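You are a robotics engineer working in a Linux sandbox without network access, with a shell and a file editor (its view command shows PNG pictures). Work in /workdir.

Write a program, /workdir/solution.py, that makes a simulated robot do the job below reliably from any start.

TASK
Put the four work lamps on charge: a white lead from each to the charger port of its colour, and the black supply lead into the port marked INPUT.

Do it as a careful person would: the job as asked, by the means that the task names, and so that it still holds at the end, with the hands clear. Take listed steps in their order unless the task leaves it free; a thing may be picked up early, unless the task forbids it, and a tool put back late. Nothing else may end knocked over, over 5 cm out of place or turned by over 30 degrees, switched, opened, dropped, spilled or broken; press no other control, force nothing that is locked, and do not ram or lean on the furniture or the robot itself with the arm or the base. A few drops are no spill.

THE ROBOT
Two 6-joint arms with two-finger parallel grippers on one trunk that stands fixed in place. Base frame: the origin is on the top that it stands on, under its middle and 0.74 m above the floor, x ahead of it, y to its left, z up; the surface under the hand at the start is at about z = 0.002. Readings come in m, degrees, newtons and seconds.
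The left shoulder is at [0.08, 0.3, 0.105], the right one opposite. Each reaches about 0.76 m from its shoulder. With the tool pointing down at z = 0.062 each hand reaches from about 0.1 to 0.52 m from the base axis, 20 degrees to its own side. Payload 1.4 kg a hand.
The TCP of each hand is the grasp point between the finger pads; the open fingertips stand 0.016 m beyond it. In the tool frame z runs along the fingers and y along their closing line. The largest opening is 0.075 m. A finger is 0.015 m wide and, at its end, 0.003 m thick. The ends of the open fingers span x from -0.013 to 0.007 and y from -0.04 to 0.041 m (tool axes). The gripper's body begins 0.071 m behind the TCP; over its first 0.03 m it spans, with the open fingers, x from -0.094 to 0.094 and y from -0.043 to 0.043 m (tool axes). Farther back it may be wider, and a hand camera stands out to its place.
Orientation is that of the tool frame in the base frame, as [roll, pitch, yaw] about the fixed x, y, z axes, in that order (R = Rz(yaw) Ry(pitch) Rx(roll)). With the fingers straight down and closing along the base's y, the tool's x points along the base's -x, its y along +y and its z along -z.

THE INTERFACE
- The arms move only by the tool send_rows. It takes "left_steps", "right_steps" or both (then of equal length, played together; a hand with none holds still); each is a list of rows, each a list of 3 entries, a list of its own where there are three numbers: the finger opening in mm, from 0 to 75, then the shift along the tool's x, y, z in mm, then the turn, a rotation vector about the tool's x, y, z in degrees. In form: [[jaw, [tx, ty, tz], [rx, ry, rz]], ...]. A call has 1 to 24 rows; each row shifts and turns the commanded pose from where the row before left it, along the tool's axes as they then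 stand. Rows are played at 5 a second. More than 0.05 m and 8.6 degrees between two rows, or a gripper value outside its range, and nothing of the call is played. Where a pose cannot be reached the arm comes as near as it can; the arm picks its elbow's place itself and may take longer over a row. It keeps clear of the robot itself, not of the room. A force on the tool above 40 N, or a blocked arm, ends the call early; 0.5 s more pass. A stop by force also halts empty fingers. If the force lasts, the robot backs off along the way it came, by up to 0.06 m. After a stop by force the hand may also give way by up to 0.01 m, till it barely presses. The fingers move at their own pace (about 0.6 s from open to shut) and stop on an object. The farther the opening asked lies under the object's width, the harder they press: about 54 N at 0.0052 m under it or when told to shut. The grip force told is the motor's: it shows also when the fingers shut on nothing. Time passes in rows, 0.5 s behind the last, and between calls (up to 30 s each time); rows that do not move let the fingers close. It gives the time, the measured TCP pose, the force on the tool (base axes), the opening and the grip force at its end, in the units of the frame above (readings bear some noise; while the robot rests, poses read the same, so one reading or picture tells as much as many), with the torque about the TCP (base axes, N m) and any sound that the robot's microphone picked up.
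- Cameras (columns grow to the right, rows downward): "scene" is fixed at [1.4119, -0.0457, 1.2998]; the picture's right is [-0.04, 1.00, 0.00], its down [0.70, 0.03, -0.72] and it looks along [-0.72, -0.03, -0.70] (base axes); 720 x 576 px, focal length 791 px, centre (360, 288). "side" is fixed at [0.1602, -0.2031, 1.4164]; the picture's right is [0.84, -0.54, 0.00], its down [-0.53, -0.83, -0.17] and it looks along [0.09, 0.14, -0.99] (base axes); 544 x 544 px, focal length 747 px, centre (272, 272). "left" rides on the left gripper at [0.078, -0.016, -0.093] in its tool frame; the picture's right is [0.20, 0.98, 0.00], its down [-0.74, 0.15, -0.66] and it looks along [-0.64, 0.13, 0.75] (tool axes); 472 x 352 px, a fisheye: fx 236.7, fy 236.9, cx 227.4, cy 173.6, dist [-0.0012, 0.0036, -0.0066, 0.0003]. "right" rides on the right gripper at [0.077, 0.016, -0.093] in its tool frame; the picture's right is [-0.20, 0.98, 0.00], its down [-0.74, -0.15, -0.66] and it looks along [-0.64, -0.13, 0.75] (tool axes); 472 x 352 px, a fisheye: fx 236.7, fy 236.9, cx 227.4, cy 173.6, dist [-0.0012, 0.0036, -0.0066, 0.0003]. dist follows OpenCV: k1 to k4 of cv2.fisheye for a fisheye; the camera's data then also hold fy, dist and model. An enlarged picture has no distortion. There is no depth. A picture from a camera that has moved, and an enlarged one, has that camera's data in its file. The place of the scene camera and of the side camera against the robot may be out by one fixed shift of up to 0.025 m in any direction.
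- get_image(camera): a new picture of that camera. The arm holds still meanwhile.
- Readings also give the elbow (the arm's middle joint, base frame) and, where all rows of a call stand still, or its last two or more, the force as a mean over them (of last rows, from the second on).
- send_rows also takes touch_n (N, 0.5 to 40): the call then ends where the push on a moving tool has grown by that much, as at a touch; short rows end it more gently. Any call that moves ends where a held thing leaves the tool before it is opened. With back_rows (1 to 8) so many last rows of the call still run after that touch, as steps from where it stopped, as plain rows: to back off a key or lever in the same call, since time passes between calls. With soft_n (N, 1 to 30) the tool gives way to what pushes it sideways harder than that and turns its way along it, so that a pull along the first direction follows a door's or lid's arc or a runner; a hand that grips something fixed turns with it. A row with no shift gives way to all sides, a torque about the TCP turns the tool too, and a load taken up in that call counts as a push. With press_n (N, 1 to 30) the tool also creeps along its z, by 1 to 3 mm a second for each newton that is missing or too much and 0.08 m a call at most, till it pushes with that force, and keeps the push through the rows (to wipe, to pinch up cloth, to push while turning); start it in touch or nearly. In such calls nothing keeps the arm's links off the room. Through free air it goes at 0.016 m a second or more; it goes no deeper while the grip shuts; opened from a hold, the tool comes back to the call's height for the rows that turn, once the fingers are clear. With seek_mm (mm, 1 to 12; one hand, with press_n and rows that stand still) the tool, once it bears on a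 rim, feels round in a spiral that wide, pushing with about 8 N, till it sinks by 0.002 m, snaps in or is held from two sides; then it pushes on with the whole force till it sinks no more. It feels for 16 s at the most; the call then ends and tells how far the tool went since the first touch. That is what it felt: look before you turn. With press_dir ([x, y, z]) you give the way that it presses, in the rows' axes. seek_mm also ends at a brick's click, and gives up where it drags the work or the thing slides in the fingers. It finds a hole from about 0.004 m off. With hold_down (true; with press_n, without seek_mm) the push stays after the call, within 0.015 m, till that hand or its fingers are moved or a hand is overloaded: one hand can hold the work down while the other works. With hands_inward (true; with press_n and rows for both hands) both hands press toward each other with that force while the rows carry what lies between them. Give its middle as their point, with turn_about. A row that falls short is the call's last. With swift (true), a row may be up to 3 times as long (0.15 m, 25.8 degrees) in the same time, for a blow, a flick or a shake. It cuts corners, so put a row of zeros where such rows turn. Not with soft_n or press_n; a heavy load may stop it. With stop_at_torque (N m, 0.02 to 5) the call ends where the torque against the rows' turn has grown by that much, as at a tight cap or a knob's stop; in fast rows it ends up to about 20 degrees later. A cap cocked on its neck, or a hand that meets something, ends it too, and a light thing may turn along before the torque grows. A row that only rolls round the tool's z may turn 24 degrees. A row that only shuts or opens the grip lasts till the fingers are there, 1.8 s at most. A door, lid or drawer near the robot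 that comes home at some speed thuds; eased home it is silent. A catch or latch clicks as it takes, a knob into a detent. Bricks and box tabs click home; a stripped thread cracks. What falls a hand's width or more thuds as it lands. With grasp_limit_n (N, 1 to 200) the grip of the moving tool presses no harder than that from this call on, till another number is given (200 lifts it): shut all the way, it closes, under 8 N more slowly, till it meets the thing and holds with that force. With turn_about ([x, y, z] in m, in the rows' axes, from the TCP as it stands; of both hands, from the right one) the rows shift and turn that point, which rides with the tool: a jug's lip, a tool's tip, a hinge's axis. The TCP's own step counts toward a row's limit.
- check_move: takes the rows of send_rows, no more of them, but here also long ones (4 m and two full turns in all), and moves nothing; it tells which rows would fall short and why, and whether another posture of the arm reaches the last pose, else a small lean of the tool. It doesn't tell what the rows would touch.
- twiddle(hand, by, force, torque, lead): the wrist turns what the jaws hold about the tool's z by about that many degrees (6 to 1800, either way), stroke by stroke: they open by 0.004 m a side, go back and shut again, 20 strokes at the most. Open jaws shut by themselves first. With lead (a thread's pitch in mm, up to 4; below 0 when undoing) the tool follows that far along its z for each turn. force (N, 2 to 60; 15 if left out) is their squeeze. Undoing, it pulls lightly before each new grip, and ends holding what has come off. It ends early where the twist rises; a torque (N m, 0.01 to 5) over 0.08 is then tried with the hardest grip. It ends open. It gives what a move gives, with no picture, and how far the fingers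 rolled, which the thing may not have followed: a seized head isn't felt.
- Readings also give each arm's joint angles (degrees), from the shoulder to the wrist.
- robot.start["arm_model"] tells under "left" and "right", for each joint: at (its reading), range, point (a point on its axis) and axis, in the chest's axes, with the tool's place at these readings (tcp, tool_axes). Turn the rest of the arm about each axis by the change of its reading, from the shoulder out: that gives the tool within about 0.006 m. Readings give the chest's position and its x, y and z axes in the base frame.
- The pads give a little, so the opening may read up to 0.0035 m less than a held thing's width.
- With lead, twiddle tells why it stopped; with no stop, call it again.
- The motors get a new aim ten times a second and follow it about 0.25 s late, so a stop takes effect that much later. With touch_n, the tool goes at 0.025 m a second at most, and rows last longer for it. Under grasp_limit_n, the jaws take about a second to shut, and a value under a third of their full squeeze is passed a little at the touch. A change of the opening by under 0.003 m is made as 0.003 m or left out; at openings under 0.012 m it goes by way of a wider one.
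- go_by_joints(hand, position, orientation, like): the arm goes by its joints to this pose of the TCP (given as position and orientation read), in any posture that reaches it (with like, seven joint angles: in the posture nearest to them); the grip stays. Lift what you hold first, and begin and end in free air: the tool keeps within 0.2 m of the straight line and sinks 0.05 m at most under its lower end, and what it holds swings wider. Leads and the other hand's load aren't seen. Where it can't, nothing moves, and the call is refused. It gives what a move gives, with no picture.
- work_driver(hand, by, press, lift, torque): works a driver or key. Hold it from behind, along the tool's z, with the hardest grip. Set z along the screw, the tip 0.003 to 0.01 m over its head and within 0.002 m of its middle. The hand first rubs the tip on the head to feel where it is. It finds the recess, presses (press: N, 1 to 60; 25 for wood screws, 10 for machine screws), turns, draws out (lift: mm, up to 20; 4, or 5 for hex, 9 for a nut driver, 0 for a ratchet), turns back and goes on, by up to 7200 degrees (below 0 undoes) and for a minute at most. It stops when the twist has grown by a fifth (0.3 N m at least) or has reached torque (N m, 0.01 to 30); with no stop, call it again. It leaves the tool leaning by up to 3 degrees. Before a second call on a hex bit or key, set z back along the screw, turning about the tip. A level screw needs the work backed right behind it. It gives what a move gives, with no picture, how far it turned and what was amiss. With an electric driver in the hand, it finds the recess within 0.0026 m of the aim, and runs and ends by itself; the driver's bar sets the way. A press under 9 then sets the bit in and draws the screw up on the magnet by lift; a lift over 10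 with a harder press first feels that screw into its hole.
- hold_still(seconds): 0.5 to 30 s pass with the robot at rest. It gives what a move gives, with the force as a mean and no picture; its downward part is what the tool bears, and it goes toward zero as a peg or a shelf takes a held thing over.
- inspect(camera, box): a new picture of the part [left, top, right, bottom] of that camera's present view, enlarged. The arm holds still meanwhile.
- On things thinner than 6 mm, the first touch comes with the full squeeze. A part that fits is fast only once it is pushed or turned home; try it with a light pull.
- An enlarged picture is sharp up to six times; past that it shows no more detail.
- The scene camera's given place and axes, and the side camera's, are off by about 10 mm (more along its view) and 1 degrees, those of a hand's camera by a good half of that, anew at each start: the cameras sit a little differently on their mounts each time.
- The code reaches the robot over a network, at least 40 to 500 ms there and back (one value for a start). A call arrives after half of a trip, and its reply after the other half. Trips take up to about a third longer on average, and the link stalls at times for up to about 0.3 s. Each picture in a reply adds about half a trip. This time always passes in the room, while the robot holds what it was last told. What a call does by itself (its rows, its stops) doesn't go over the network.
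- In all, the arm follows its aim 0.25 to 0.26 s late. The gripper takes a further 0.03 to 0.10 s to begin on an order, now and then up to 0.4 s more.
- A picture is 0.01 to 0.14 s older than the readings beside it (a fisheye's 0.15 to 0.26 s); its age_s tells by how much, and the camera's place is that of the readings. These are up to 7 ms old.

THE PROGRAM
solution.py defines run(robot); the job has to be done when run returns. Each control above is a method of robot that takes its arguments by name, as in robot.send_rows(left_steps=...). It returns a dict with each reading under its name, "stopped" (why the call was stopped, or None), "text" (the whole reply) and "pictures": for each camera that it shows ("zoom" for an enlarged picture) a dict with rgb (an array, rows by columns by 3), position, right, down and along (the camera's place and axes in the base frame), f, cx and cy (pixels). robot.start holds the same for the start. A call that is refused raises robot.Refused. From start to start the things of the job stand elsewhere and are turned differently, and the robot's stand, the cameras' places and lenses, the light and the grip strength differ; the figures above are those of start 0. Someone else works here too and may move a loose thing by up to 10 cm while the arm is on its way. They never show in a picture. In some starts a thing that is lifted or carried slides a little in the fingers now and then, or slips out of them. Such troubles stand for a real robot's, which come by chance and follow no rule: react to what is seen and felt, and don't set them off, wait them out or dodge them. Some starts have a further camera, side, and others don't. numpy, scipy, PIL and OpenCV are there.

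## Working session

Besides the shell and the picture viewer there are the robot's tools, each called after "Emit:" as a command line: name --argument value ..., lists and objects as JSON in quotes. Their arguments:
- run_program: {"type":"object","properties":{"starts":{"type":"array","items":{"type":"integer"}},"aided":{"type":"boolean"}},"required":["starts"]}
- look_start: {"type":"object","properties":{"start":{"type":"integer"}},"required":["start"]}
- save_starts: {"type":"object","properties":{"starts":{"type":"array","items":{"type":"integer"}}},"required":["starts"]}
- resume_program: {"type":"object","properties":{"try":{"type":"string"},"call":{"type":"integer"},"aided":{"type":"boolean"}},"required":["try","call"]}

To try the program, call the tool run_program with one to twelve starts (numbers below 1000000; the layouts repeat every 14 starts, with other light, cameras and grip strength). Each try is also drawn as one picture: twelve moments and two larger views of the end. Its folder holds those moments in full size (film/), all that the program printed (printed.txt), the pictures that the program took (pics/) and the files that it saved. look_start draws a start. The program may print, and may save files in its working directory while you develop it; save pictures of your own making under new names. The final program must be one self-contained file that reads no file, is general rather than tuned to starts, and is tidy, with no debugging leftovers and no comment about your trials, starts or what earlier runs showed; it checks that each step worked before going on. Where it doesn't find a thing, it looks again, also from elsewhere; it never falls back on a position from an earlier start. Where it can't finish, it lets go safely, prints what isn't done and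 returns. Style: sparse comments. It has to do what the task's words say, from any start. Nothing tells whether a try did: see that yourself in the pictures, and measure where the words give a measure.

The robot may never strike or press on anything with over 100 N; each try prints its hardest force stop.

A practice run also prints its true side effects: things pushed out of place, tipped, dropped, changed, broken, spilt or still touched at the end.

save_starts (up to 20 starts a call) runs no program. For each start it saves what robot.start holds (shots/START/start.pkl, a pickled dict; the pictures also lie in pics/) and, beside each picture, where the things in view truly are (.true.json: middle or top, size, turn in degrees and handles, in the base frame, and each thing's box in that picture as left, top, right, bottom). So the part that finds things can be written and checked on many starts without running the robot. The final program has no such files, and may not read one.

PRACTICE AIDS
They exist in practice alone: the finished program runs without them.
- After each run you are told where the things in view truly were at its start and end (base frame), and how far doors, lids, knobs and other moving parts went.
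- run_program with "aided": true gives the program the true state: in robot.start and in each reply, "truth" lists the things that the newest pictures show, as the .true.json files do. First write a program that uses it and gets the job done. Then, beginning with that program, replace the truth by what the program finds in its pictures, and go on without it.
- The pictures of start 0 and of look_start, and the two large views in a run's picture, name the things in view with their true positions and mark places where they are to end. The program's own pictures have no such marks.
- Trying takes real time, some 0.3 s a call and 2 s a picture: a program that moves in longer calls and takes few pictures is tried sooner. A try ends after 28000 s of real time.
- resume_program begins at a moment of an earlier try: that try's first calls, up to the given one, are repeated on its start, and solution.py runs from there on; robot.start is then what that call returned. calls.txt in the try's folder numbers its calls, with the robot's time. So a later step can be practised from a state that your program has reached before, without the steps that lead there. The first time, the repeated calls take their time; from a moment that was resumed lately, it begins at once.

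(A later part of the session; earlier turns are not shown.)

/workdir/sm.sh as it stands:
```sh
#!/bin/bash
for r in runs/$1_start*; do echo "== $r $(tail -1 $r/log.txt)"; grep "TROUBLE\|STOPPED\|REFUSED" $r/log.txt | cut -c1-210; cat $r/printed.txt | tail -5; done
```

```bash
cd /workdir; ./sm.sh 033; ls runs | tail -15; wc -l src/*.py
```

```text
== runs/033_start112  877.3 754 END []
 602.1 487 TROUBLE serve the fingers missed a plug serve/fetch/pick
== runs/033_start113  883.0 760 END []
== runs/033_start114 1095.5 689 END []
== runs/033_start115  862.1 696 END []
 424.8 305 STOPPED right stopped in row 4 (right hand): the arm was blocked; the commanded pose is now the measured one [] [ 0.  -0.6 -0.8] 0.0086
== runs/033_start116 1278.7 831 END ['green lamp', 'green port', 'blue lamp', 'blue port']
 659.6 418 TROUBLE serve it is not to be seen where it stood serve/insert/line_up/tip/sight_port/sight
 701.5 446 TROUBLE serve it is not to be seen where it stood serve/insert/line_up/tip/sight_port/sight
 743.3 474 TROUBLE serve it is not to be seen where it stood serve/insert/line_up/tip/sight_port/sight
 827.8 522 TROUBLE serve it is not to be seen where it stood serve/insert/line_up/tip/sight_port/sight
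 873.1 552 TROUBLE serve it is not to be seen where it stood serve/insert/line_up/tip/sight_port/sight
 920.4 583 TROUBLE serve it is not to be seen where it stood serve/insert/line_up/tip/sight_port/sight
 964.3 611 TROUBLE serve it is not to be seen where it stood serve/insert/line_up/tip/sight_port/sight
1006.6 639 TROUBLE serve it is not to be seen where it stood serve/insert/line_up/tip/sight_port/sight
1052.4 669 TROUBLE serve it is not to be seen where it stood serve/insert/line_up/tip/sight_port/sight
1095.2 697 TROUBLE serve it is not to be seen where it stood serve/insert/line_up/tip/sight_port/sight
1137.3 725 TROUBLE serve it is not to be seen where it stood serve/insert/line_up/tip/sight_port/sight
1179.2 753 TROUBLE serve it is not to be seen where it stood serve/insert/line_up/tip/sight_port/sight
Not plugged in: green lamp, green port, blue lamp, blue port (last trouble: it is not to be seen where it stood)
== runs/033_start117  848.7 736 END []
 490.0 381 STOPPED right stopped in row 3 (right hand): the arm was blocked (hand on something outside); the commanded pose is now the measured one [] [ 3.6 -0.4  1.4] 0.0081
 493.0 384 STOPPED right stopped in row 8 (right hand): the arm was blocked (hand on something outside); the commanded pose is now the measured one [] [ 2.3 -1.3  1.1] 0.0081
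== runs/033_start118 1209.4 727 END []
== runs/033_start119  864.4 724 END []
== runs/033_start120  846.2 766 END []
== runs/033_start121 1079.8 894 END []
== runs/033_start122 1161.0 795 END []
 775.0 505 STOPPED right stopped in row 3 (right hand): the arm was blocked (hand on something outside); the commanded pose is now the measured one [] [1.6 0.4 0.6] 0.0074
== runs/033_start123  956.2 796 END []
 455.1 333 TROUBLE serve the fingers missed a plug serve/fetch/pick
032_start109
032_start110
032_start111
033_start112
033_start113
033_start114
033_start115
033_start116
033_start117
033_start118
033_start119
033_start120
033_start121
033_start122
033_start123
   44 src/p0.py
  114 src/p1.py
  196 src/p2.py
   55 src/p3.py
  257 src/p4.py
  147 src/p5.py
   77 src/p6.py
  261 src/p7.py
  262 src/p8.py
  548 src/p9.py
 1961 total
```

```bash
cd /workdir; cat src/p8.py
```

```text
# ---------------------------------------------------------------- knowing the table

class Lamp:
    """backed is its pose as it stood once it was pushed against its rail."""

    def __init__(self, colour):
        self.colour, self.pose, self.backed = colour, None, None

    @property
    def still_backed(self):
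        return (self.backed is not None and dist(self.pose[:2, 3], self.backed[:2, 3]) < 0.014
                and abs(heading(self.pose) - heading(self.backed)) < 0.12)


class Port:
    """A socket on a lamp, or on the charger at y mm from its middle."""

    def __init__(self, name, kind, holder, y=None, lamp=None):
        self.name, self.kind, self.holder, self.y, self.lamp = name, kind, holder, y, lamp
        self.plug, self.home, self.failures = None, False, 0

    @property
    def pose(self):
        return self.holder.pose @ (LAMP_PORT if self.y is None else shift(y=self.y * MM) @ CHARGER_PORT)

    def plug_at(self, depth, y=0.0, z=0.0):
        """The pose of a plug whose tip is so many mm inside."""
        return self.pose @ shift(depth * MM - SHAPES[self.kind].reach, y * MM, z * MM)


class Charger:
    def __init__(self, pose, colours):
        self.pose, self.colours = pose, colours


class Table:
    """What is known of the things on the table, and the looking that keeps it true."""

    def __init__(self, robot):
        self.arms = {side: Arm(robot, side) for side in ("right", "left")}
        self.busy = None
        self.charger, self.lamps, self.rails, self.ports = None, {}, {}, []
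        self.plugs, self.stale = [], True

    def use(self, side):
        """Gives an arm, with the other one out of its way."""
        if self.busy and self.busy.side != side:
            self.busy.travel(self.busy.park)
        self.busy = self.arms[side]
        return self.busy

    def side_of(self, pose):
        return "left" if pose[1, 3] > self.charger.pose[1, 3] else "right"

    def overview(self, side, x, y, z=0.15, yaw=0.0):
        """A wide picture from above, and the ranges of x and y that it covers."""
        arm = self.use(side)
        arm.travel(down_at(x, y, z, yaw), 75)
        ground = frame(yawed(yaw), (x, y + 0.02 * np.sign(arm.park[1, 3]), 0))
        view = arm.look(patch(ground, (-85, 140), (-125, 125), 10))
        corners = patch(ground, (-100, 180), (-170, 170))
        return arm, view, tuple(zip(corners.min(0)[:2], corners.max(0)[:2]))

    def find_the_charger(self):
        for side, x, y in (("right", 0.26, -0.15), ("right", 0.24, -0.07), ("right", 0.28, -0.23),
                           ("right", 0.21, -0.15), ("left", 0.26, 0.05), ("left", 0.26, 0.2), ("right", 0.26, -0.35)):
            arm, view, area = self.overview(side, x, y, 0.14)
            pose, colours = find_charger(view, label_rows(view, *area, 4))
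            if colours:
                self.charger = Charger(arm.trim(view, pose), colours)
                log("charger", P3(self.charger.pose), colours)  #D
                return
        raise Stuck("the charger was not found")

    def find_the_lamps(self, colours):
        """Looks along the row, then behind and in front of it, until these lamps and both rails are known."""
        middle, missing = self.charger.pose[1, 3], set(colours)
        row = [(side, x, middle + sign * y, 0.15, 0.0) for x, spacing in ((0.22, (0.15, 0.29)), (0.25, (0.22, 0.35)))
               for side, sign in (("right", -1), ("left", 1)) for y in spacing]
        behind = [(side, x, sign * y, 0.15, -1.1 * sign) for x, y in ((0.12, 0.07), (0.15, 0.12))
                  for side, sign in (("left", 1), ("right", -1))]
        front = [("left" if y > 0 else "right", 0.31, y, 0.15, 0.0) for y in middle + np.arange(0.35, -0.36, -0.14)]
        for stand in row[:4] + behind[:1] + row[4:] + behind[1:] + front:
            arm, view, area = self.overview(*stand)
            found, before = find_lamps(view, *area), view.pose
            if found:
                arm.trim(view, min((pose for _, pose in found), key=lambda M: dist(M[:3, 3], before[:3, 3])))
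            for colour, pose in found:
                if colour in missing:
                    missing.remove(colour)
                    self.lamps[colour].pose = level(view.pose @ inv(before) @ pose, TOP_Z)
                    log("lamp", colour, P3(self.lamps[colour].pose))  #D
            if arm.side not in self.rails and stand in row:
                self.note_rail(arm.side, view)
            if not missing and len(self.rails) == 2:
                return
        raise Stuck("not all lamps and rails were found")

    def note_rail(self, side, view):
        x, y = self.charger.pose[:2, 3]
        sign = 1 if side == "left" else -1
        rail = find_rail(view, (x - 0.12, x), sorted((y + sign * 0.09, y + sign * 0.45)))
        if rail:
            front, inner = rail[0], rail[1 if sign > 0 else 2]
            if view.sees(apply(inv(view.pose), (front - 0.008, inner - sign * 0.012, RAIL_Z))):
                self.rails[side] = (front, inner)
                log("rail", side, np.array(rail) / MM)  #D

    def sight(self, arm, holder, y=0, trim=False):
        """Measures a lamp, or the charger round its port at y, from where the arm stands."""
        for wide in (0, 25):
            if holder is self.charger:
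                span = max(-84, y - 84) - wide, min(84, y + 84) + wide
                view = arm.look(patch(holder.pose, (-14 - wide, 14 + wide), span))
                x, middle = holder.pose[:2, 3]
                rows = label_rows(view, (x - 0.05, x + 0.05), (middle - 0.12, middle + 0.12), 2)
                pose = find_charger(view, itertools.chain([holder.pose], rows), holder.colours)[0]
            else:
                view = arm.look(patch(holder.pose, (-36 - wide, 36 + wide), (-46 - wide, 46 + wide)))
                pose = fit_lamp(view, beside(holder.pose))
                if pose is None:
                    pose = dict(find_lamps(view, *around(holder.pose[:3, 3], 0.1))).get(holder.colour)
            if pose is not None:
                holder.pose = arm.trim(view, pose) if trim else pose
                return
        raise Stuck("it is not to be seen where it stood")

    def sight_port(self, arm, port, trim=False):
        self.sight(arm, port.holder, port.y or 0, trim)

    def visit(self, lamp):
        """Looks at a lamp from close by, and searches for it if it is gone; gives the arm that is there."""
        for _ in range(2):
            arm = self.use(self.side_of(lamp.pose))
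            x, y = lamp.pose[:2, 3]
            if x > self.rails[arm.side][0]:
                arm.travel(down_at(x + 0.045, y, 0.1), 75)
            else:
                arm.travel(shift(z=0.055) @ self.lamp_grip(arm, lamp.pose), 75)
            try:
                self.sight(arm, lamp, trim=True)
                log("visit", lamp.colour, P3(lamp.pose))  #D
                return arm
            except Stuck:
                self.find_the_lamps([lamp.colour])
        raise Stuck(f"the {lamp.colour} lamp cannot be made out")

    @staticmethod
    def lamp_grip(arm, pose, aside=0.0):
        """The fingers lie on its front and back, with their tips above the height of a rail."""
        yaw = heading(pose) - np.sign(arm.park[1, 3]) * np.pi / 2
        return down_at(*pose[:2, 3], RAIL_Z + 4 * MM + TIP_Z, yaw) @ shift(aside)

    def solids(self):
        solids = [block(self.charger.pose, (-70, 13), (-85, 85), (-52, 0))]
        return solids + [block(lamp.pose, (-35, 35), (-42, 42), (-52, 0)) for lamp in self.lamps.values()]

    def plugs_in(self, view, x, y, kinds=tuple(SHAPES), least=LIKELY):
        """The loose plugs in a picture, without what only looks like one on a lamp, the charger or a port."""
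        found, covers = find_plugs(view, x, y, kinds, least), list(view.covers)
        seated = [block(port.pose, (-34, 0), (-15, 15), (-4, 4)) for port in self.ports if port.plug]
        for solid in self.solids() + seated:
            view.hide(solid)
        found = [plug for plug in found if view.sees(apply(inv(view.pose) @ plug.pose, (-20 * MM, 0, 0)))]
        view.covers = covers
        return found

    def loose(self):
        if self.stale:
            self.stale = False
            self.scan()
        return [plug for plug in self.plugs if all(port.plug is not plug for port in self.ports)]

    def scan(self):
        """Finds all loose plugs, and by their cords which of them belong together."""
        wanted = {kind: sum(port.kind == kind and not port.plug for port in self.ports) for kind in SHAPES}
        low, high = self.rails["right"][1] - 0.18, self.rails["left"][1] + 0.17
        sightings, gaps, same = [], {}, {}
        for x, z, ys in ((0.3, 0.15, np.linspace(low, high, 7)), (0.22, 0.15, np.linspace(high, low, 6)),
                         (0.36, 0.12, np.linspace(low - 0.05, high + 0.05, 8))):
            for y in ys:
                _, view, area = self.overview("left" if y > 0 else "right", x, y, z)
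                found = self.plugs_in(view, *area)
                log("scan", int(y / MM), *("%s %s %.2f" % (p.kind, P3(p.pose), p.merit) for p in found), lv=2)  #D
                sightings += [(plug, view) for plug in found]
                if {"round", "flat"} <= {plug.kind for plug in found}:
                    gaps.update(cord_gaps(view, [plug for plug in found if plug.kind != "black"]))
                same = merged(sightings)
                best = [plug for kind in SHAPES for plug in
                        [p for p in dict.fromkeys(same.values()) if p.kind == kind][:wanted[kind]]]
                sure = len(best) == sum(wanted.values()) and all(plug.merit > LIKELY + 0.06 for plug in best)
                if sure and x != 0.3:
                    break
            if sure:
                break
        known = self.recognise(best)
        self.pair([(known.get(same[a]), known.get(same[b]), gap) for (a, b), gap in gaps.items()])
        for p in self.loose(): log("plug", p.kind, P3(p.pose), p.merit, P3(p.mate.pose) if p.mate else "")  #D

    def recognise(self, found):
        """Tells which known plug each found one is, taking it that as few as possible have moved."""
        known = {plug: plug for plug in found}
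        for kind in SHAPES:
            old, new = ([plug for plug in plugs if plug.kind == kind] for plugs in (self.loose(), found))
            for a, b in matches(old, new, lambda a, b: np.sqrt(max(dist(a.place, b.place), 0.015))):
                a.pose, a.merit, known[b] = b.pose, b.merit, a
        self.plugs += [plug for plug in found if known[plug] is plug]
        return known

    def pair(self, gaps):
        loose = self.loose()
        free = [plug for plug in loose if plug.mate is None or plug.mate in loose]

        def cost(a, b):
            gap = min([gap for c, d, gap in gaps if (c, d) == (a, b)] + [110])
            return gap + 500 * dist(a.place, b.place) + 20 * dist(a.pose[:2, 0], b.pose[:2, 0]) - 60 * (a.mate is b)

        pairs = matches(*([plug for plug in free if plug.kind == kind] for kind in ("round", "flat")), cost)
        log("pair", [round(cost(a, b)) for a, b in pairs])  #D
        for plug in free:
            plug.mate = None
        for a, b in pairs:
            a.mate, b.mate = b, a

    def socket(self, lamp):
        return next(port for port in self.ports if port.holder is lamp)

    def refind(self, arm, plug):
        """Looks at a plug from above; if it is no longer near where it lay, all plugs are searched anew."""
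        others = [other for other in self.loose() if other.kind == plug.kind and other is not plug]
        yaw = np.clip(wrap(heading(plug.pose) - np.pi), -0.6, 0.6)
        for dx, dy, radius, least in ((0.02, 0, 60, LIKELY), (0.05, 0, 60, LIKELY), (0.03, 0.025, 90, LIKELY - 0.07)):
            arm.travel(down_at(*plug.place, SAFE_Z, yaw) @ shift(-dx, dy), 75)
            view = arm.look(patch(shift(*plug.place), (-radius, radius), (-radius, radius), 7))
            kinds = ["black"] if plug.kind == "black" else ["flat", "round"]
            for seen in self.plugs_in(view, *around(plug.place, (radius + 15) * MM), kinds, least):
                limit = min([(radius - 20) * MM] + [dist(seen.place, other.place) for other in others])
                if seen.kind == plug.kind and dist(seen.place, plug.place) < limit:
                    log("refind", plug.kind, P3(plug.pose), "->", P3(seen.pose), seen.merit)  #D
                    plug.pose = seen.pose
                    return
        self.stale = True
        raise Stuck("a plug is not where it lay")


def matches(these, those, cost):
    table = np.reshape([cost(a, b) for a in these for b in those], (len(these), len(those)))
    return [(these[i], those[j]) for i, j in zip(*optimize.linear_sum_assignment(table))]


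def merged(sightings):
    """Maps each sighting of a plug to the best sighting of the same plug, best first."""
    same, best = {}, []
    for plug, view in sorted(sightings, key=lambda s: -s[0].merit - 0.12 * (s[0].kind == "flat")):
        twins = [other for other, seen_in in best if seen_in is not view
                 and dist(other.place, plug.place) < (0.042 if other.kind == plug.kind else 0.018)]
        same[plug] = twins[0] if twins else plug
        if not twins:
            best.append((plug, view))
    return same
```

```bash
cd /workdir; cat src/p9.py
```

```text
# ---------------------------------------------------------------- the job

TWISTS = [(-0.33, 0, 0), (0, 0, 0), (0.33, 0, 0), (0, 0, 0)]
ROCKS = [(0, 0, 0.04), (0, 0, -0.04), (0, 0.04, 0), (0, -0.04, 0), (0.04, 0, 0), (-0.04, 0, 0), (0, 0, 0)]
HOME_DEPTH, SEATED_DEPTH, RESTING_DEPTH, FIRM_DEPTH = 8.4, 8.0, 3.6, 2.8
# Where a plug lies in the tool frame when the fingers stand behind it, upright or leaning.
BEHIND = [shift(7.2 * MM, 0, TIP_Z - 12 * MM) @ pitched(pitch) @ frame(rotv(EX * roll)) @ shift(28 * MM) @ HELD
          for roll in (0, 0.22, -0.22, 0.43, -0.43) for pitch in (-0.06, 0.06)]


class Job(Table):
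    def __init__(self, robot):
        super().__init__(robot)
        self.held, self.grasp, self.trouble = None, None, None

    # ---- lamps: each has to stand against a rail, within a lead's length of its port

    def slot(self, lamp):
        """Where a lamp belongs: the lamps on a rail stand in the order of their ports."""
        side = self.side_of(lamp.pose)
        sign, (front, inner) = 1 if side == "left" else -1, self.rails[side]
        row = [other for other in self.lamps.values() if self.side_of(other.pose) == side]
        row.sort(key=lambda other: sign * self.charger.colours.index(other.colour))
        return np.array([front + 0.035, inner + sign * (0.042 + 0.1 * row.index(lamp))])

    def in_row(self, lamp):
        dx, dy = lamp.pose[:2, 3] - self.slot(lamp)
        outward = dy if self.side_of(lamp.pose) == "left" else -dy
        return -0.015 < dx < 0.05 and -0.04 < outward < 0.03 and abs(heading(lamp.pose)) < 0.6

    def settle(self, lamp):
        for _ in range(5):
            arm = self.visit(lamp)
            if lamp.still_backed or (self.socket(lamp).plug and self.in_row(lamp)):
                return
            if self.in_row(lamp):
                self.square(arm, lamp)
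            elif not self.clear(self.slot(lamp)):
                self.carry(arm, lamp)
        raise Stuck(f"the {lamp.colour} lamp would not stand against its rail")

    def square(self, arm, lamp):
        """Pushes a lamp back against its rail with the two open fingers."""
        x, y = apply(lamp.pose, (35 * MM, 0, 0))[:2]
        stop = self.slot(lamp)[0] + 0.035
        start = x + 0.022 + 0.032 * abs(np.sin(heading(lamp.pose)))

        def at(x, z=0.033):
            return down_at(x, y, z) @ pitched(0.14)

        arm.travel(at(start), 56)
        arm.move(at(stop - 0.014), step=0.006, free=False)
        log("pushed", arm.pose[:3, 3] / MM, arm.force)  #D
        arm.move(at(stop + 0.025), at(stop + 0.03, SAFE_Z), step=0.02, free=False)
        lamp.pose = shift(stop - 0.035, y, TOP_Z)
        self.visit(lamp)
        if abs(lamp.pose[0, 3] + 0.035 - stop) < 0.012 and abs(heading(lamp.pose)) < 0.15:
            lamp.backed = lamp.pose

    def clear(self, slot):
        """Takes plugs out of a lamp's place; tells whether there were any."""
        inside = [plug for plug in self.loose() if (np.abs(plug.place - slot - (0.01, 0)) < (0.065, 0.056)).all()]
        for plug in sorted(inside, key=lambda plug: -abs(plug.place[1] - self.charger.pose[1, 3])):
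            self.shove(plug, plug.place + (0.11, 0))
        return bool(inside)

    def free_grip(self, arm, lamp):
        """How far off its middle a lamp has to be gripped for the arm to stay clear of the robot's body."""
        for play, aside in itertools.product((5 * MM, 0), (0, 0.013, -0.013, 0.024)):
            grip = self.lamp_grip(arm, lamp.pose, aside)
            poses = [grip @ shift(x * play, y * play, play) for x, y in ((1, 0), (0, 1), (-1, 0), (0, -1))]
            if arm.allows([arm.joints(pose)[0] for pose in poses]):
                return aside
        raise Stuck(f"the {lamp.colour} lamp is out of reach")

    def straddle(self, arm, lamp):
        """Lowers the open fingers round a lamp; they have little play, so it goes by stages."""
        aside = self.free_grip(arm, lamp)
        arm.travel(shift(z=0.04) @ self.lamp_grip(arm, lamp.pose, aside), 75)
        for attempt in range(12):
            self.sight(arm, lamp, trim=attempt < 2)
            grip = self.lamp_grip(arm, lamp.pose, aside)
            miss, height = np.abs(offset(grip, arm.pose)[4:]) / MM
            log("over lamp", aside, S6(offset(grip, arm.pose)), arm.force)  #D
            if height < 4:
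                return
            goal = 0 if height < 12 else 9 if height < 22 and miss < 1 else 19
            arm.move(shift(z=goal * MM) @ grip, step=0.006, free=goal > 9)
        raise Stuck("the fingers did not get round the lamp")

    def carry(self, arm, lamp):
        goal = self.slot(lamp) + (0.012, 0)
        for other in self.lamps.values():
            dx, dy = goal - other.pose[:2, 3]
            if other is not lamp and abs(dx) < 0.08 and abs(dy) < 0.1:
                if abs(dy) < 0.07:
                    raise Stuck(f"the {other.colour} lamp is in the way")
                goal[1] += np.sign(dy) * (0.1 - abs(dy))
        self.straddle(arm, lamp)
        hold = inv(arm.pose) @ lamp.pose
        arm.grip(0)
        if not 0.062 < arm.gap < 0.074:
            raise Stuck("the lamp is not in the fingers")
        self.held, self.grasp, lamp.backed = lamp, hold, None
        target = shift(*goal, TOP_Z) @ inv(hold)
        arm.move(shift(z=0.068) @ arm.pose, shift(z=0.068) @ target, step=0.02, free=False)
        lamp.pose = arm.pose @ hold
        self.sight(arm, lamp)
        log("carried", P3(lamp.pose), S6(offset(hold, inv(arm.pose) @ lamp.pose)), arm.force, arm.gap)  #D
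        target = shift(*goal, TOP_Z) @ inv(lamp.pose) @ arm.pose
        arm.move(shift(z=0.04) @ target, step=0.01)
        arm.move(shift(z=0.008) @ target, shift(z=-0.003) @ target, step=0.008, free=False)
        lamp.pose = shift(*goal, TOP_Z)
        arm.grip(75)
        self.held = None
        arm.move(shift(z=0.04) @ arm.pose, step=0.01, free=False)

    # ---- taking plugs

    @staticmethod
    def plug_grip(plug, height=0.0):
        """The fingers lean with a plug whose tail is lifted."""
        middle = plug.pose @ shift(-GRIP_BACK)
        lean = pitched(np.clip(-np.arcsin(middle[2, 0]), -0.1, 0.22))
        return level(middle, middle[2, 3] + height) @ lean @ shift(GRIP_BACK) @ inv(usual_hold(plug.kind))

    def any_grip(self, arm, plug, height=0.0):
        """A grip that the arm reaches: upright if it can, else leaning or from the other side."""
        grip = self.plug_grip(plug, height)
        for pose in (grip, grip @ frame(yawed(np.pi), (6 * MM, 0, 0))):
            pose = arm.leant(pose)
            if pose is not None:
                return pose
        raise Stuck("a plug lies out of reach")

    def hover(self, arm, plug):
        """Brings the open fingers just over a plug, and measures it from there."""
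        arm.travel(self.any_grip(arm, plug, 0.02), SHAPES[plug.kind].width / MM + 11)
        for attempt in range(4):
            view = arm.look(patch(plug.pose, (-40, 18), (-17, 17)))
            for solid in self.solids():
                view.hide(solid)
            pose, share = fit_close(view, plug)
            log("hover", S6(offset(np.eye(4), inv(arm.pose) @ pose @ HELD)), pose[2, 3] / MM, share, np.degrees(-pose[2, 0]))  #D
            if share < 0.5:
                if attempt:
                    raise Stuck("a plug cannot be made out")
                return
            plug.pose = pose
            if abs(offset(self.any_grip(arm, plug), arm.pose)[4]) < 2.5 * MM:
                return
            arm.move(self.any_grip(arm, plug, 0.016), step=0.01)

    def pick(self, arm, plug):
        """Lifts a plug. The fingers narrow above the height of a cord, so as to pinch none that lies beside it."""
        self.refind(arm, plug)
        self.hover(arm, plug)
        grip = self.any_grip(arm, plug)
        for _ in range(3):
            arm.move(shift(z=7.3 * MM) @ grip, step=0.008)
            log("snug", (arm.pose[:3, 3] - grip[:3, 3]) / MM)  #D
            if abs(arm.pose[2, 3] - grip[2, 3] - 7.3 * MM) < 1.3 * MM:
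                break
        arm.grip(SHAPES[plug.kind].width / MM + 1.2)
        arm.move(shift(z=-5 * MM) @ grip, step=0.008, free=False)
        arm.grip(0)
        log("gap", arm.gap / MM, arm.force, (arm.pose[:3, 3] - grip[:3, 3]) / MM)  #D
        if arm.gap < 0.0055:
            raise Stuck("the fingers missed a plug")
        self.held, self.grasp = plug, inv(shift(z=arm.pose[2, 3] - grip[2, 3]) @ grip) @ plug.pose
        arm.move(shift(z=0.012) @ arm.pose, self.any_grip(arm, plug, 0.055), step=0.012, free=False)

    def hold_of(self, arm, guess, droop=0.33):
        """Measures how the plug sits in the fingers; None unless it sits well enough to be pushed in."""
        kind = self.held.kind
        if arm.gap < 0.004:
            raise Stuck("a plug slipped out")
        view = arm.look(patch(arm.pose @ guess, (-20, 18), (-14, 14)))
        for solid in self.solids():
            view.hide(solid[4:])
        hold, share = fit_held(view, arm.mount, kind, guess, 0.003)
        off = offset(usual_hold(kind) @ shift(-GRIP_BACK), hold @ shift(-GRIP_BACK))
        log("hold", kind, S6(off), share, arm.gap / MM)  #D
        good = (share > 0.6 and abs(arm.gap + 1.5 * MM - SHAPES[kind].width) < 1.5 * MM
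                and abs(off[3]) < 6 * MM and -2.8 * MM < off[5] < 8 * MM and -0.14 < off[1] < droop)
        return hold if good else None

    def lay(self, arm, taker, near, lane=(0, 0)):
        """Puts the held plug on a bare spot near a place, off a lane of y, where the taker can pick it up well."""
        plug = self.held
        low, high = self.rails["right"][1] - 0.2, self.rails["left"][1] + 0.2
        places = np.stack(np.meshgrid(np.arange(0.31, 0.385, 0.01), np.arange(low, high, 0.01)), -1).reshape(-1, 2)
        places = places[(places[:, 1] <= lane[0]) | (places[:, 1] >= lane[1])]
        for user in {arm, taker}:
            places = places[dist(places, user.points[0, :2]) < 0.415]
        near = places[np.argmin(dist(places, near))]
        places = places[dist(places, near) < 0.06]
        arm.travel(down_at(near[0] + 0.035, near[1], 0.1))
        view = arm.look(patch(shift(*near), (-90, 70), (-90, 90)))
        cost = 3 * clutter(view, places) + 2 * dist(places, near)
        place = places[np.argmin(cost)]
        log("lay", near / MM, place / MM, cost.min())  #D
        middle = shift(*place, TABLE_Z + SHAPES[plug.kind].height / 2)
        for turn in sorted(np.linspace(-np.pi, np.pi, 21), key=abs):
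            plug.pose = middle @ frame(yawed(np.pi + turn)) @ shift(GRIP_BACK)
            pose = plug.pose @ inv(self.grasp)
            if arm.reaches(pose, 0.004):
                break
        arm.travel(shift(z=0.015) @ pose)
        arm.move(pose, step=0.008, free=False)
        arm.grip(SHAPES[plug.kind].width / MM + 11)
        self.held = None
        arm.rise()

    def nearest_arm(self, plug):
        return min(self.arms.values(), key=lambda arm: dist(arm.points[0, :2], plug.place))

    def shove(self, plug, near, lane=(0, 0)):
        """Moves a plug out of the way."""
        arm = self.use(self.nearest_arm(plug).side)
        self.pick(arm, plug)
        self.lay(arm, arm, near, lane)

    def fetch(self, arm, plug):
        """Gets a plug well into this arm's fingers, by way of the other arm or a second grip if need be."""
        for droop in (0.14, 0.2, 0.3, 0.3):
            taker = self.use((arm if arm.reaches(self.plug_grip(plug)) else self.nearest_arm(plug)).side)
            self.pick(taker, plug)
            upright = (np.abs(offset(usual_hold(plug.kind), self.grasp)[:3]) < (0.1, droop, 0.1)).all()
            hold = self.hold_of(arm, self.grasp, droop) if taker is arm and upright else None
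            if hold is not None:
                return hold
            self.lay(taker, arm, plug.place)
        raise Stuck("a plug could not be gripped well")

    # ---- plugging in

    def tip(self, arm, port, hold):
        """Looks at the port; gives the held tip's depth in it and its miss sideways and upward, in mm."""
        try:
            self.sight_port(arm, port)
        except Stuck:
            log("blind")  #D
            if not port.plug:
                raise
        off = offset(port.pose, arm.pose @ hold @ shift(SHAPES[port.kind].reach))
        log("tip", S6(off), "F", arm.force, "site", port.holder.pose[:3, 3] / MM, np.degrees(logr(port.holder.pose[:3, :3])), lv=2)  #D
        return off[3:] / MM

    def line_up(self, arm, port, hold, bias):
        """Brings the tip just in front of the hole; gives the hold as it is there."""
        hold = self.hold_of(arm, hold)
        if hold is None:
            raise Stuck("a plug shifted in the fingers")
        for depth in (-14, -6):
            self.tip(arm, port, hold)
            arm.move(port.plug_at(depth, *bias) @ inv(hold), step=0.006)
        for _ in range(5):
            tip = self.tip(arm, port, hold)
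            if tip[0] > -3.5 and dist(tip[1:], bias) < 0.75:
                break
            arm.move(port.plug_at(-2, *bias) @ inv(hold), step=0.006)
        log("lined up", tip)  #D
        return hold

    def insert(self, arm, port, hold):
        miss = arm.travel(down_at(port.pose[0, 3] + 0.05, port.pose[1, 3], SAFE_Z))
        self.sight_port(arm, port, trim=True)
        if port.y is None and not port.holder.still_backed:
            raise Stuck("the lamp has been moved")
        ready = port.plug_at(-24) @ inv(hold)
        if min(miss, arm.move(shift(0.002, z=0.02) @ ready, ready)) > 0.012:
            raise Stuck("a cord holds the plug back")
        for bias in ((0, 0), (0, 0.8), (0, -0.8)):
            hold = self.line_up(arm, port, hold, bias)
            port.plug = self.held
            with contextlib.suppress(Stuck):
                arm.move(port.plug_at(7, *bias) @ inv(hold), step=0.004, free=False)
            if self.press(arm, port, hold):
                return self.let_go(arm, port)
            port.plug = None
            arm.move(port.plug_at(-24) @ inv(hold), step=0.008, free=False)
        raise Stuck("a plug did not find its hole")

    @staticmethod
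    def push(arm, port, hold, tip, force, turn):
        """One push, with as much of the force and of the turn as the arm can give there; gives that force or 0."""
        pivot = port.plug_at(tip[0] + 1, *(tip[1:] if tip[0] > 1.2 else (0, 0))) @ shift(7 * MM)
        forces = (force, force - 3) if turn.any() else np.arange(force, 2, -1.5)
        for part, force in itertools.product((1, 0.5) if turn.any() else (0,), forces):
            plug = pivot @ frame(rotv(part * turn)) @ shift(-7 * MM)
            if arm.bear(plug @ inv(hold), force * port.pose[:3, 0], plug[:3, 3]):
                return force
        return 0

    def press(self, arm, port, hold):
        """Pushes ever harder, twisting or rocking a tight plug, until it is home; tells whether it went in at all."""
        wiggles = itertools.cycle(ROCKS if port.kind == "flat" else TWISTS)
        force, tight, settled, snapped = 5 if self.held else 8, False, 0, False
        tip = self.tip(arm, port, hold)
        for _ in range(24):
            if self.held and arm.gap < 0.004:
                break
            turn = np.array(next(wiggles) if tight and not settled else (0, 0, 0), float)
            given = self.push(arm, port, hold, tip, force, turn)
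            if not given and turn.any():
                continue
            tight |= given < force
            force = force if turn.any() else given
            snapped |= "snap" in arm.heard
            before, tip = tip[0], self.tip(arm, port, hold)
            log("push", "%.0f" % given, turn, tip, arm.force)  #D
            if not given or (force >= 11 and tip[0] < 1.2):
                break
            if self.waits(port) and (force >= 14 or tip[0] > RESTING_DEPTH):
                break
            if snapped or tip[0] > HOME_DEPTH:
                settled += 1
                if not turn.any() and (snapped and tip[0] > HOME_DEPTH or settled > 2):
                    break
            if tip[0] - before < (0.5 if tight else 1.6):
                force = min(force + 3, given + 4.5, 32)
                tight |= force > (14 if port.kind != "flat" else 17 if self.held else 23)
                if tight and not settled and port.kind == "flat" and self.held and tip[0] > FIRM_DEPTH + 0.7:
                    break
        arm.relax()
        arm.adrift = True
        return snapped or tip[0] > 2

    def let_go(self, arm, port):
        self.held, port.plug.pose = None, port.plug_at(HOME_DEPTH)
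        arm.grip(SHAPES[port.kind].width / MM + 8)
        arm.move(shift(z=0.025) @ arm.pose, step=0.008, free=False)

    def seat_in(self, arm, port):
        """How deep (mm) and how far askew a plug sits in the port, or None if there is none."""
        yaw = np.clip(wrap(heading(port.pose) - np.pi), -1.0, 1.0)
        seen, seat = False, None
        for back, aside in ((0.045, 0), (0.06, 0.015), (0.035, -0.015)):
            arm.travel(down_at(*apply(port.pose, (-back, aside, 0))[:2], SAFE_Z, yaw), 70)
            with contextlib.suppress(Stuck):
                self.sight_port(arm, port, trim=True)
                view, seen = arm.look(patch(port.pose, (-48, 12), (-22, 22))), True
                depth, skew, share = fit_seated(view, port.pose, port.kind)
                log("seated", port.name, depth, np.degrees(skew), share)  #D
                if share > 0.5:
                    seat = depth, skew
                    if depth > SEATED_DEPTH or aside:
                        break
        if not seen:
            raise Stuck("a port cannot be made out")
        return seat

    def descend(self, arm, port, depth, hold):
        for height in (28, 21, 0):
            self.sight_port(arm, port)
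            arm.move(port.plug_at(depth, 0, height) @ inv(hold), step=0.006, free=height > 0)

    def push_again(self, arm, port, depth):
        arm.jaw = SHAPES[port.kind].width / MM + 10
        self.descend(arm, port, depth, usual_hold(port.kind))
        arm.grip(0)
        self.sight_port(arm, port)
        self.held, self.grasp = port.plug, inv(arm.pose) @ port.plug_at(depth)
        self.press(arm, port, self.grasp)
        self.let_go(arm, port)

    @staticmethod
    def stance(arm, port, depth):
        """How the hand has to lean behind a plug to push it hardest."""
        plug = port.plug_at(depth)
        for force, hold in itertools.product(np.arange(28.5, 17, -1.5), BEHIND):
            if arm.allows([arm.leaning(plug @ inv(hold), force * port.pose[:3, 0], plug[:3, 3])]):
                log("stance", force, [hold is h for h in BEHIND].index(True))  #D
                return hold
        return BEHIND[0]

    def push_from_behind(self, arm, port, depth):
        """A gripped flat plug can jam; pushed by its back, with the fingers astride the cord, it does not."""
        hold = self.stance(arm, port, depth)
        arm.jaw = 16
        self.descend(arm, port, depth - 4, BEHIND[0])
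        arm.grip(8)
        for back in (3, 0.5):
            self.sight_port(arm, port)
            arm.move(port.plug_at(depth - back) @ inv(hold), step=0.006, free=False)
        self.press(arm, port, hold)
        arm.jaw = 14
        arm.move(port.plug_at(depth - 3) @ inv(BEHIND[0]), step=0.008, free=False)

    def confirm(self, port):
        """Looks whether a plug is home, and pushes it again until it is."""
        port.home = False
        for _ in range(3):
            arm = self.visit(port.holder) if port.y is None else self.use(self.arm_for(port).side)
            seat = self.seat_in(arm, port)
            if seat is None:
                port.plug.pose, port.plug = level(port.plug_at(-40), TABLE_Z + 5 * MM), None
                raise Stuck("a plug has come out")
            depth, skew = seat
            port.home = depth >= SEATED_DEPTH
            if port.home or self.waits(port):
                return
            if port.kind == "flat" and depth > FIRM_DEPTH and skew < 0.1:
                self.push_from_behind(arm, port, depth)
            else:
                self.push_again(arm, port, depth)
        raise Stuck("a plug will not go home")

    def plug_for(self, port):
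        """The lamps get the leads in the order in which both lie along the table."""
        plugs = [plug for plug in self.loose() if plug.kind == port.kind]
        if port.lamp:
            plugs = [plug for plug in plugs if plug is self.socket(port.lamp).plug.mate]
        elif port.kind == "round":
            taken = [p for p in self.ports if p.lamp and p.plug]
            plugs = ([p.plug.mate for p in taken if p.lamp is port.holder]
                     or [plug for plug in plugs if plug.mate and all(p.plug is not plug.mate for p in taken)])
            plugs.sort(key=lambda plug: plug.place[1])
            empty = [p for p in self.ports if p.kind == "round" and not p.plug]
            if len(plugs) == len(empty):
                return plugs[sorted(empty, key=lambda p: p.pose[1, 3]).index(port)]
        return min(plugs, key=lambda plug: dist(plug.place, port.pose[:2, 3]), default=None)

    def lane(self, port):
        """The range of y over which the cord will lie once the port is filled."""
        ends = [port.pose[1, 3], (self.socket(port.lamp) if port.lamp else port).pose[1, 3]]
        return min(ends) - 0.034, max(ends) + 0.034

    def in_the_way(self, port):
        """Plugs that would end under this port's cord, where the fingers would catch it with them."""
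        low, high = self.lane(port)
        own = self.plug_for(port)
        return [plug for plug in self.loose() if plug is not own and low < plug.place[1] < high]

    def arm_for(self, port, plug=None):
        if port.y is None:
            return self.arms[self.side_of(port.holder.pose)]
        tool = level(port.pose, port.pose[2, 3]) @ inv(usual_hold(port.kind))
        able = [arm for arm in self.arms.values() if arm.reaches(shift(0.02) @ tool, 0.025)]
        if not able:
            raise Stuck("the port is out of reach")
        return min(able, key=lambda arm: dist(arm.points[0], tool[:3, 3])
                   + (plug is not None and not arm.reaches(self.plug_grip(plug))))

    def serve(self, port):
        log("SERVE", port.name)  #D
        if port.plug:
            return self.confirm(port)
        if port.kind != "black":
            self.settle(port.lamp or port.holder)
        plug = self.plug_for(port)
        if plug is None:
            self.stale = True
            raise Stuck("its plug was not found")
        for other in self.in_the_way(port) if port.failures < 3 else []:
            low, high = self.lane(port)
            toward = other.mate.place[1] if other.mate not in (plug, None) else self.charger.pose[1, 3]
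            y = high + 0.025 if toward > (low + high) / 2 else low - 0.025
            self.shove(other, (0.31, y), (low - 0.012, high + 0.012))
        arm = self.arm_for(port, plug)
        self.insert(arm, port, self.fetch(arm, plug))
        self.confirm(port)

    # ---- the whole

    def put_down(self):
        arm, held = self.busy, self.held
        arm.relax()
        if isinstance(held, Plug) and all(port.plug is not held for port in self.ports):
            origin, held.pose = held.place, level(arm.pose @ self.grasp, TABLE_Z + 5 * MM)
            if arm.gap > 0.004:
                if arm.pose[0, 3] < self.charger.pose[0, 3] + 0.06 and 0.025 < arm.pose[2, 3] < 0.06:
                    arm.move(shift(0.022) @ arm.pose, step=0.008, free=False)
                self.lay(arm, arm, origin)
        elif isinstance(held, Lamp):
            held.pose = level(arm.pose @ self.grasp, TOP_Z)
            if arm.gap > 0.05:
                arm.move(shift(z=-0.003) @ held.pose @ inv(self.grasp), step=0.008, free=False)
        self.withdraw()

    def withdraw(self):
        self.held = None
        self.busy.grip(min(75, self.busy.gap / MM + 10))
        self.busy.rise()

    def attempt(self, step, *args):
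        """Tells whether a step came through; if not, the hand is left empty and in free air."""
        for tries, task in enumerate((lambda: step(*args), self.put_down, self.put_down, self.withdraw)):
            try:
                task()
                return tries == 0
            except Exception as trouble:
                log("TROUBLE" if isinstance(trouble, Stuck) else "TROUBLE CRASH " + traceback.format_exc(), step.__name__, trouble, "/".join(f.name for f in traceback.extract_tb(trouble.__traceback__)[2:]))  #D
                self.trouble = trouble
        return False

    def survey(self):
        for side in self.arms:
            self.use(side).calibrate()
        self.find_the_charger()
        self.lamps = {colour: Lamp(colour) for colour in self.charger.colours}
        self.find_the_lamps(self.charger.colours)
        self.ports = [Port("INPUT", "black", self.charger, 0)]
        middle = self.charger.pose[1, 3]
        for lamp in sorted(self.lamps.values(), key=lambda l: (l.pose[1, 3] > middle, abs(self.slot(l)[1] - middle))):
            y = LABELS[self.charger.colours.index(lamp.colour)]
            self.ports += [Port(f"{lamp.colour} lamp", "round", lamp),
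                           Port(f"{lamp.colour} port", "flat", self.charger, y, lamp)]

    def open_ports(self):
        return [port for port in self.ports if not port.home and port.failures < 6
                and (port.lamp is None or self.socket(port.lamp).plug)]

    def waits(self, port):
        """The supply is connected last. Till then its plug rests in the port's mouth, where no cord can bury it."""
        return port.kind == "black" and any(other is not port for other in self.open_ports())

    def fill(self):
        """Serves the ports, first those whose cords will cover no loose plug."""
        while self.open_ports():
            self.attempt(self.loose)
            port = min((port for port in self.open_ports() if not (port.plug and self.waits(port))),
                       key=lambda port: (port.failures > 2, not port.plug and bool(self.in_the_way(port))))
            port.failures += not self.attempt(self.serve, port)

    def work(self):
        self.survey()
        middle = self.charger.pose[1, 3]
        for lamp in sorted(self.lamps.values(), key=lambda l: (not self.in_row(l), -abs(self.slot(l)[1] - middle))):
            self.attempt(self.settle, lamp)
        for _ in range(3):
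            self.fill()
            filled = sorted((port for port in self.ports if port.home), key=lambda port: -port.pose[1, 3])
            if all([self.attempt(self.confirm, port) for port in filled]):
                return
        self.fill()


def run(robot):
    robot = Tape(robot)  #D
    job = Job(robot)
    job.attempt(job.work)
    job.attempt(job.busy.travel, job.busy.park)
    undone = [port.name for port in job.ports if not port.home]
    log("END", undone)  #D
    if undone or not job.ports:
        print(f"Not plugged in: {', '.join(undone) or 'anything'} (last trouble: {job.trouble})")
```

```bash
cd /workdir; cat src/p5.py; cat ln.sh; cat vw.py; ls runs/033_start116
```

```text
# ---------------------------------------------------------------- lamps and charger
# Their frames lie on top, x toward the side with the ports.

LABELS = (-64, -32, 32, 64)
HUES = {"red": 0, "yellow": 48, "green": 130, "blue": 222}
LAMP_PORT = frame(yawed(np.pi), (35 * MM, 0, -26.1 * MM))
CHARGER_PORT = frame(yawed(np.pi), (13.4 * MM, 0, -26 * MM))


def rectangle(x, y, length, width, n, cut=2.5):
    a, b = length / 2, width / 2
    ends = [((a, cut - b), (a, b - cut)), ((a - cut, b), (cut - a, b)),
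            ((-a, b - cut), (-a, cut - b)), ((cut - a, -b), (a - cut, -b))]
    return np.vstack([line((x + q[0], y + q[1], 0), (x + p[0], y + p[1], 0), n) for p, q in ends])


def dot(x, y, r):
    a = np.arange(8) * np.pi / 4
    return np.c_[(x + r * np.cos(a)) * MM, (y + r * np.sin(a)) * MM, 0 * a, np.sin(a), -np.cos(a), 0 * a]


PANEL = rectangle(0, 0, 50.3, 70.3, 24)
LEDS = np.vstack([dot((i - 1.5) * 11.333, (j - 2.5) * 10.625, 1.6) for i in range(4) for j in range(6)])
LABEL_EDGES = [rectangle(0, y, 19.8, 28, 16).reshape(2, 2, 16, 6)[:, k].reshape(-1, 6) for y in LABELS for k in (0, 1)]


def leaves_white(gradient):
    return -gradient.min(-1)


def enters_white(gradient):
    return gradient.max(-1)


def leaves_yellow(gradient):
    return gradient[..., 2] - gradient[..., :2].mean(-1)


def colour_at(view, M, points):
    """The name of the colour that a view shows at these points (mm) of a frame, or None."""
    P = apply(inv(view.pose) @ M, np.array(points) * MM)
    P = P[view.sees(P)]
    if len(P) < len(points) / 3:
        return None
    hsv = cv2.cvtColor(view.sample(view.project(P)[None]) / 255, cv2.COLOR_RGB2HSV)[0]
    votes = {name: hsv[np.abs(wrap(np.radians(hsv[:, 0] - hue))) < (0.42 if hue < 60 else 0.75), 1]
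             for name, hue in HUES.items()}
    name = max(votes, key=lambda n: votes[n].sum())
    return name if (votes[name] > 0.25).sum() > 0.4 * len(P) else None


def upright(view, guess):
    """A loose prior that keeps a fitted top about level and at its height."""
    return lambda M: offset(guess, view.pose @ M) / [0.06, 0.06, 1, 0.1, 0.1, 0.008]


def reach_px(view, M, length):
    ends = view.project(apply(M, np.array([[0, 0, 0], [0, length, 0]])))
    return float(np.clip(np.round(dist(*ends)), 3, 25))


def beside(guess):
    """The guess itself, and the same a little to each side."""
    return [guess @ shift(x * MM, y * MM) for x, y in ((0, 0), (0, 4), (0, -4), (4, 0), (-4, 0))]


def fit_lamp(view, guesses):
    """A lamp's pose by its light panel, or None."""
    M, prior, share = inv(view.pose) @ guesses[0], upright(view, guesses[0]), 0.0
    wide, panel = reach_px(view, M, 6 * MM), [(view, PANEL, leaves_white)]
    for guess in guesses:
        fit, error = fit_edges(inv(view.pose) @ guess, lambda M: panel, (wide, wide, wide // 2 + 1, 3), prior)
        if len(error) >= 55 and (error < 1.3).mean() > share:
            M, share = fit, (error < 1.3).mean()
        if share > 0.95:
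            break
    if share < 0.86:
        return None
    parts = panel + [(view, LEDS, leaves_yellow)] * (wide >= 9)
    M, error = fit_edges(M, lambda M: parts, (3, 2, 2), prior)
    M = view.pose @ M
    return M if (error < 1).mean() > 0.5 and abs(M[2, 3] - guesses[0][2, 3]) < 0.02 and M[2, 2] > 0.985 else None


def find_lamps(view, x, y):
    """Lamps whose light panel shows in this part of the table, as (colour, pose)."""
    top = Map(view, x, y, TOP_Z, 1.5 * MM)

    def score(box):
        inner, share = box(0, 0, 0, 46, 66)
        value, sides = np.where(share > 0.55, 3.0, 0), 0
        for dx, dy, length, width in ((29, 0, 5, 60), (-29, 0, 5, 60), (0, 39, 40, 5), (0, -39, 40, 5)):
            rim, seen = box(0, dx, dy, length, width)
            value, sides = np.minimum(value, np.where(seen > 0.25, inner - rim, 3)), sides + (seen > 0.25)
        return np.where(sides >= 3, value + 0.2 * sides - 1.2, 0).astype(np.float32)

    found = []
    rim = rectangle(0, 0, 60, 79, 8, 6)[:, :3] / MM
    for _, guess in top.sweep([np.log(top.rgb.min(2) + 25)], np.radians(np.arange(-48, 49, 4)), score, 0.04)[:6]:
        M = fit_lamp(view, beside(guess))
        colour = None if M is None else colour_at(view, M, rim)
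        if colour:
            found.append((colour, M))
    return found


def label_colours(view, M):
    spots = [(x, dy) for x in (-7, 0, 7) for dy in (-10, 0, 10) if x or dy]
    return [colour_at(view, M, [(x, y + dy, 0) for x, dy in spots]) for y in LABELS]


def label_rows(view, x, y, least):
    """Guesses for the charger's pose at which so many labels show."""
    top = Map(view, x, y, TOP_Z, 1.5 * MM)

    def score(box):
        value, count = 0, 0
        for y in LABELS:
            label, share = box(0, 0, y, 16, 24)
            beside = y + np.sign(y) * (18 if abs(y) > 40 else -18)
            ground = np.maximum(box(0, -14, y, 6, 24)[0], box(0, 0, beside, 16, 5)[0])
            value = value + (share > 0.5) * (np.minimum(label - ground, 0.6) - 0.12)
            count = count + (share > 0.5)
        return np.where(count >= least, value, 0).astype(np.float32)

    yield from (guess for _, guess in top.sweep([top.vivid], np.radians(np.arange(-16, 17, 2)), score, 0.02)[:4])


def find_charger(view, guesses, colours=None):
    """The charger's pose by its row of labels, and their colours. Once these are known, two labels are enough."""
    best = 0.6, None, None
    for guess in itertools.chain.from_iterable(map(beside, guesses)):
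        M = inv(view.pose) @ guess
        wide = reach_px(view, M, 3.5 * MM)
        M, error = fit_edges(M, lambda M: [(view, edges, enters_white) for edges in LABEL_EDGES],
                             (wide, wide, wide, wide // 2 + 1, 3, 2), upright(view, guess), 1.0)
        seen = label_colours(view, view.pose @ M)
        if colours:
            right = any(seen) and all(a == b for a, b in zip(seen, colours) if a)
        else:
            right = len(set(seen) - {None}) == 4
        share = (error < 1).sum() / max(len(error), 135)
        if right and share > best[0]:
            best = share, view.pose @ M, seen
        if best[0] > 0.88:
            break
    return best[1:]
#!/bin/bash
# lines of calls a..b
python - "$@" <<'P'
import sys,re
r,a,b=sys.argv[1],int(sys.argv[2]),int(sys.argv[3])
for l in open('/workdir/runs/%s/log.txt'%r):
    m=re.match(r'(   \.)?\s*([\d.]+)\s+(\d+) ',l)
    if m and a<=int(m[3])<=b and (len(sys.argv)<5 or not re.search(sys.argv[4],l)): print(l.rstrip()[:200])
P
from dv import *
run=sys.argv[1]; cols=int(sys.argv[3]) if len(sys.argv)>3 else 4
V=allkept(run) if sys.argv[2]=='all' else [kept(run,int(x)) for x in sys.argv[2].split(',')]
ims=[]
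for v in V:
    if sys.argv[2]=='all' and 'calib' in v.d['who']: continue
    im=u8(v.rgb); cv2.putText(im,'%d f%d'%(v.n,v.f),(4,16),0,.6,(0,255,0),2); ims.append(im)
mont(ims,cols,'/workdir/v/a.png')
calls.txt
film
film.png
k
log.txt
pics
printed.txt
solution.py
tape
```

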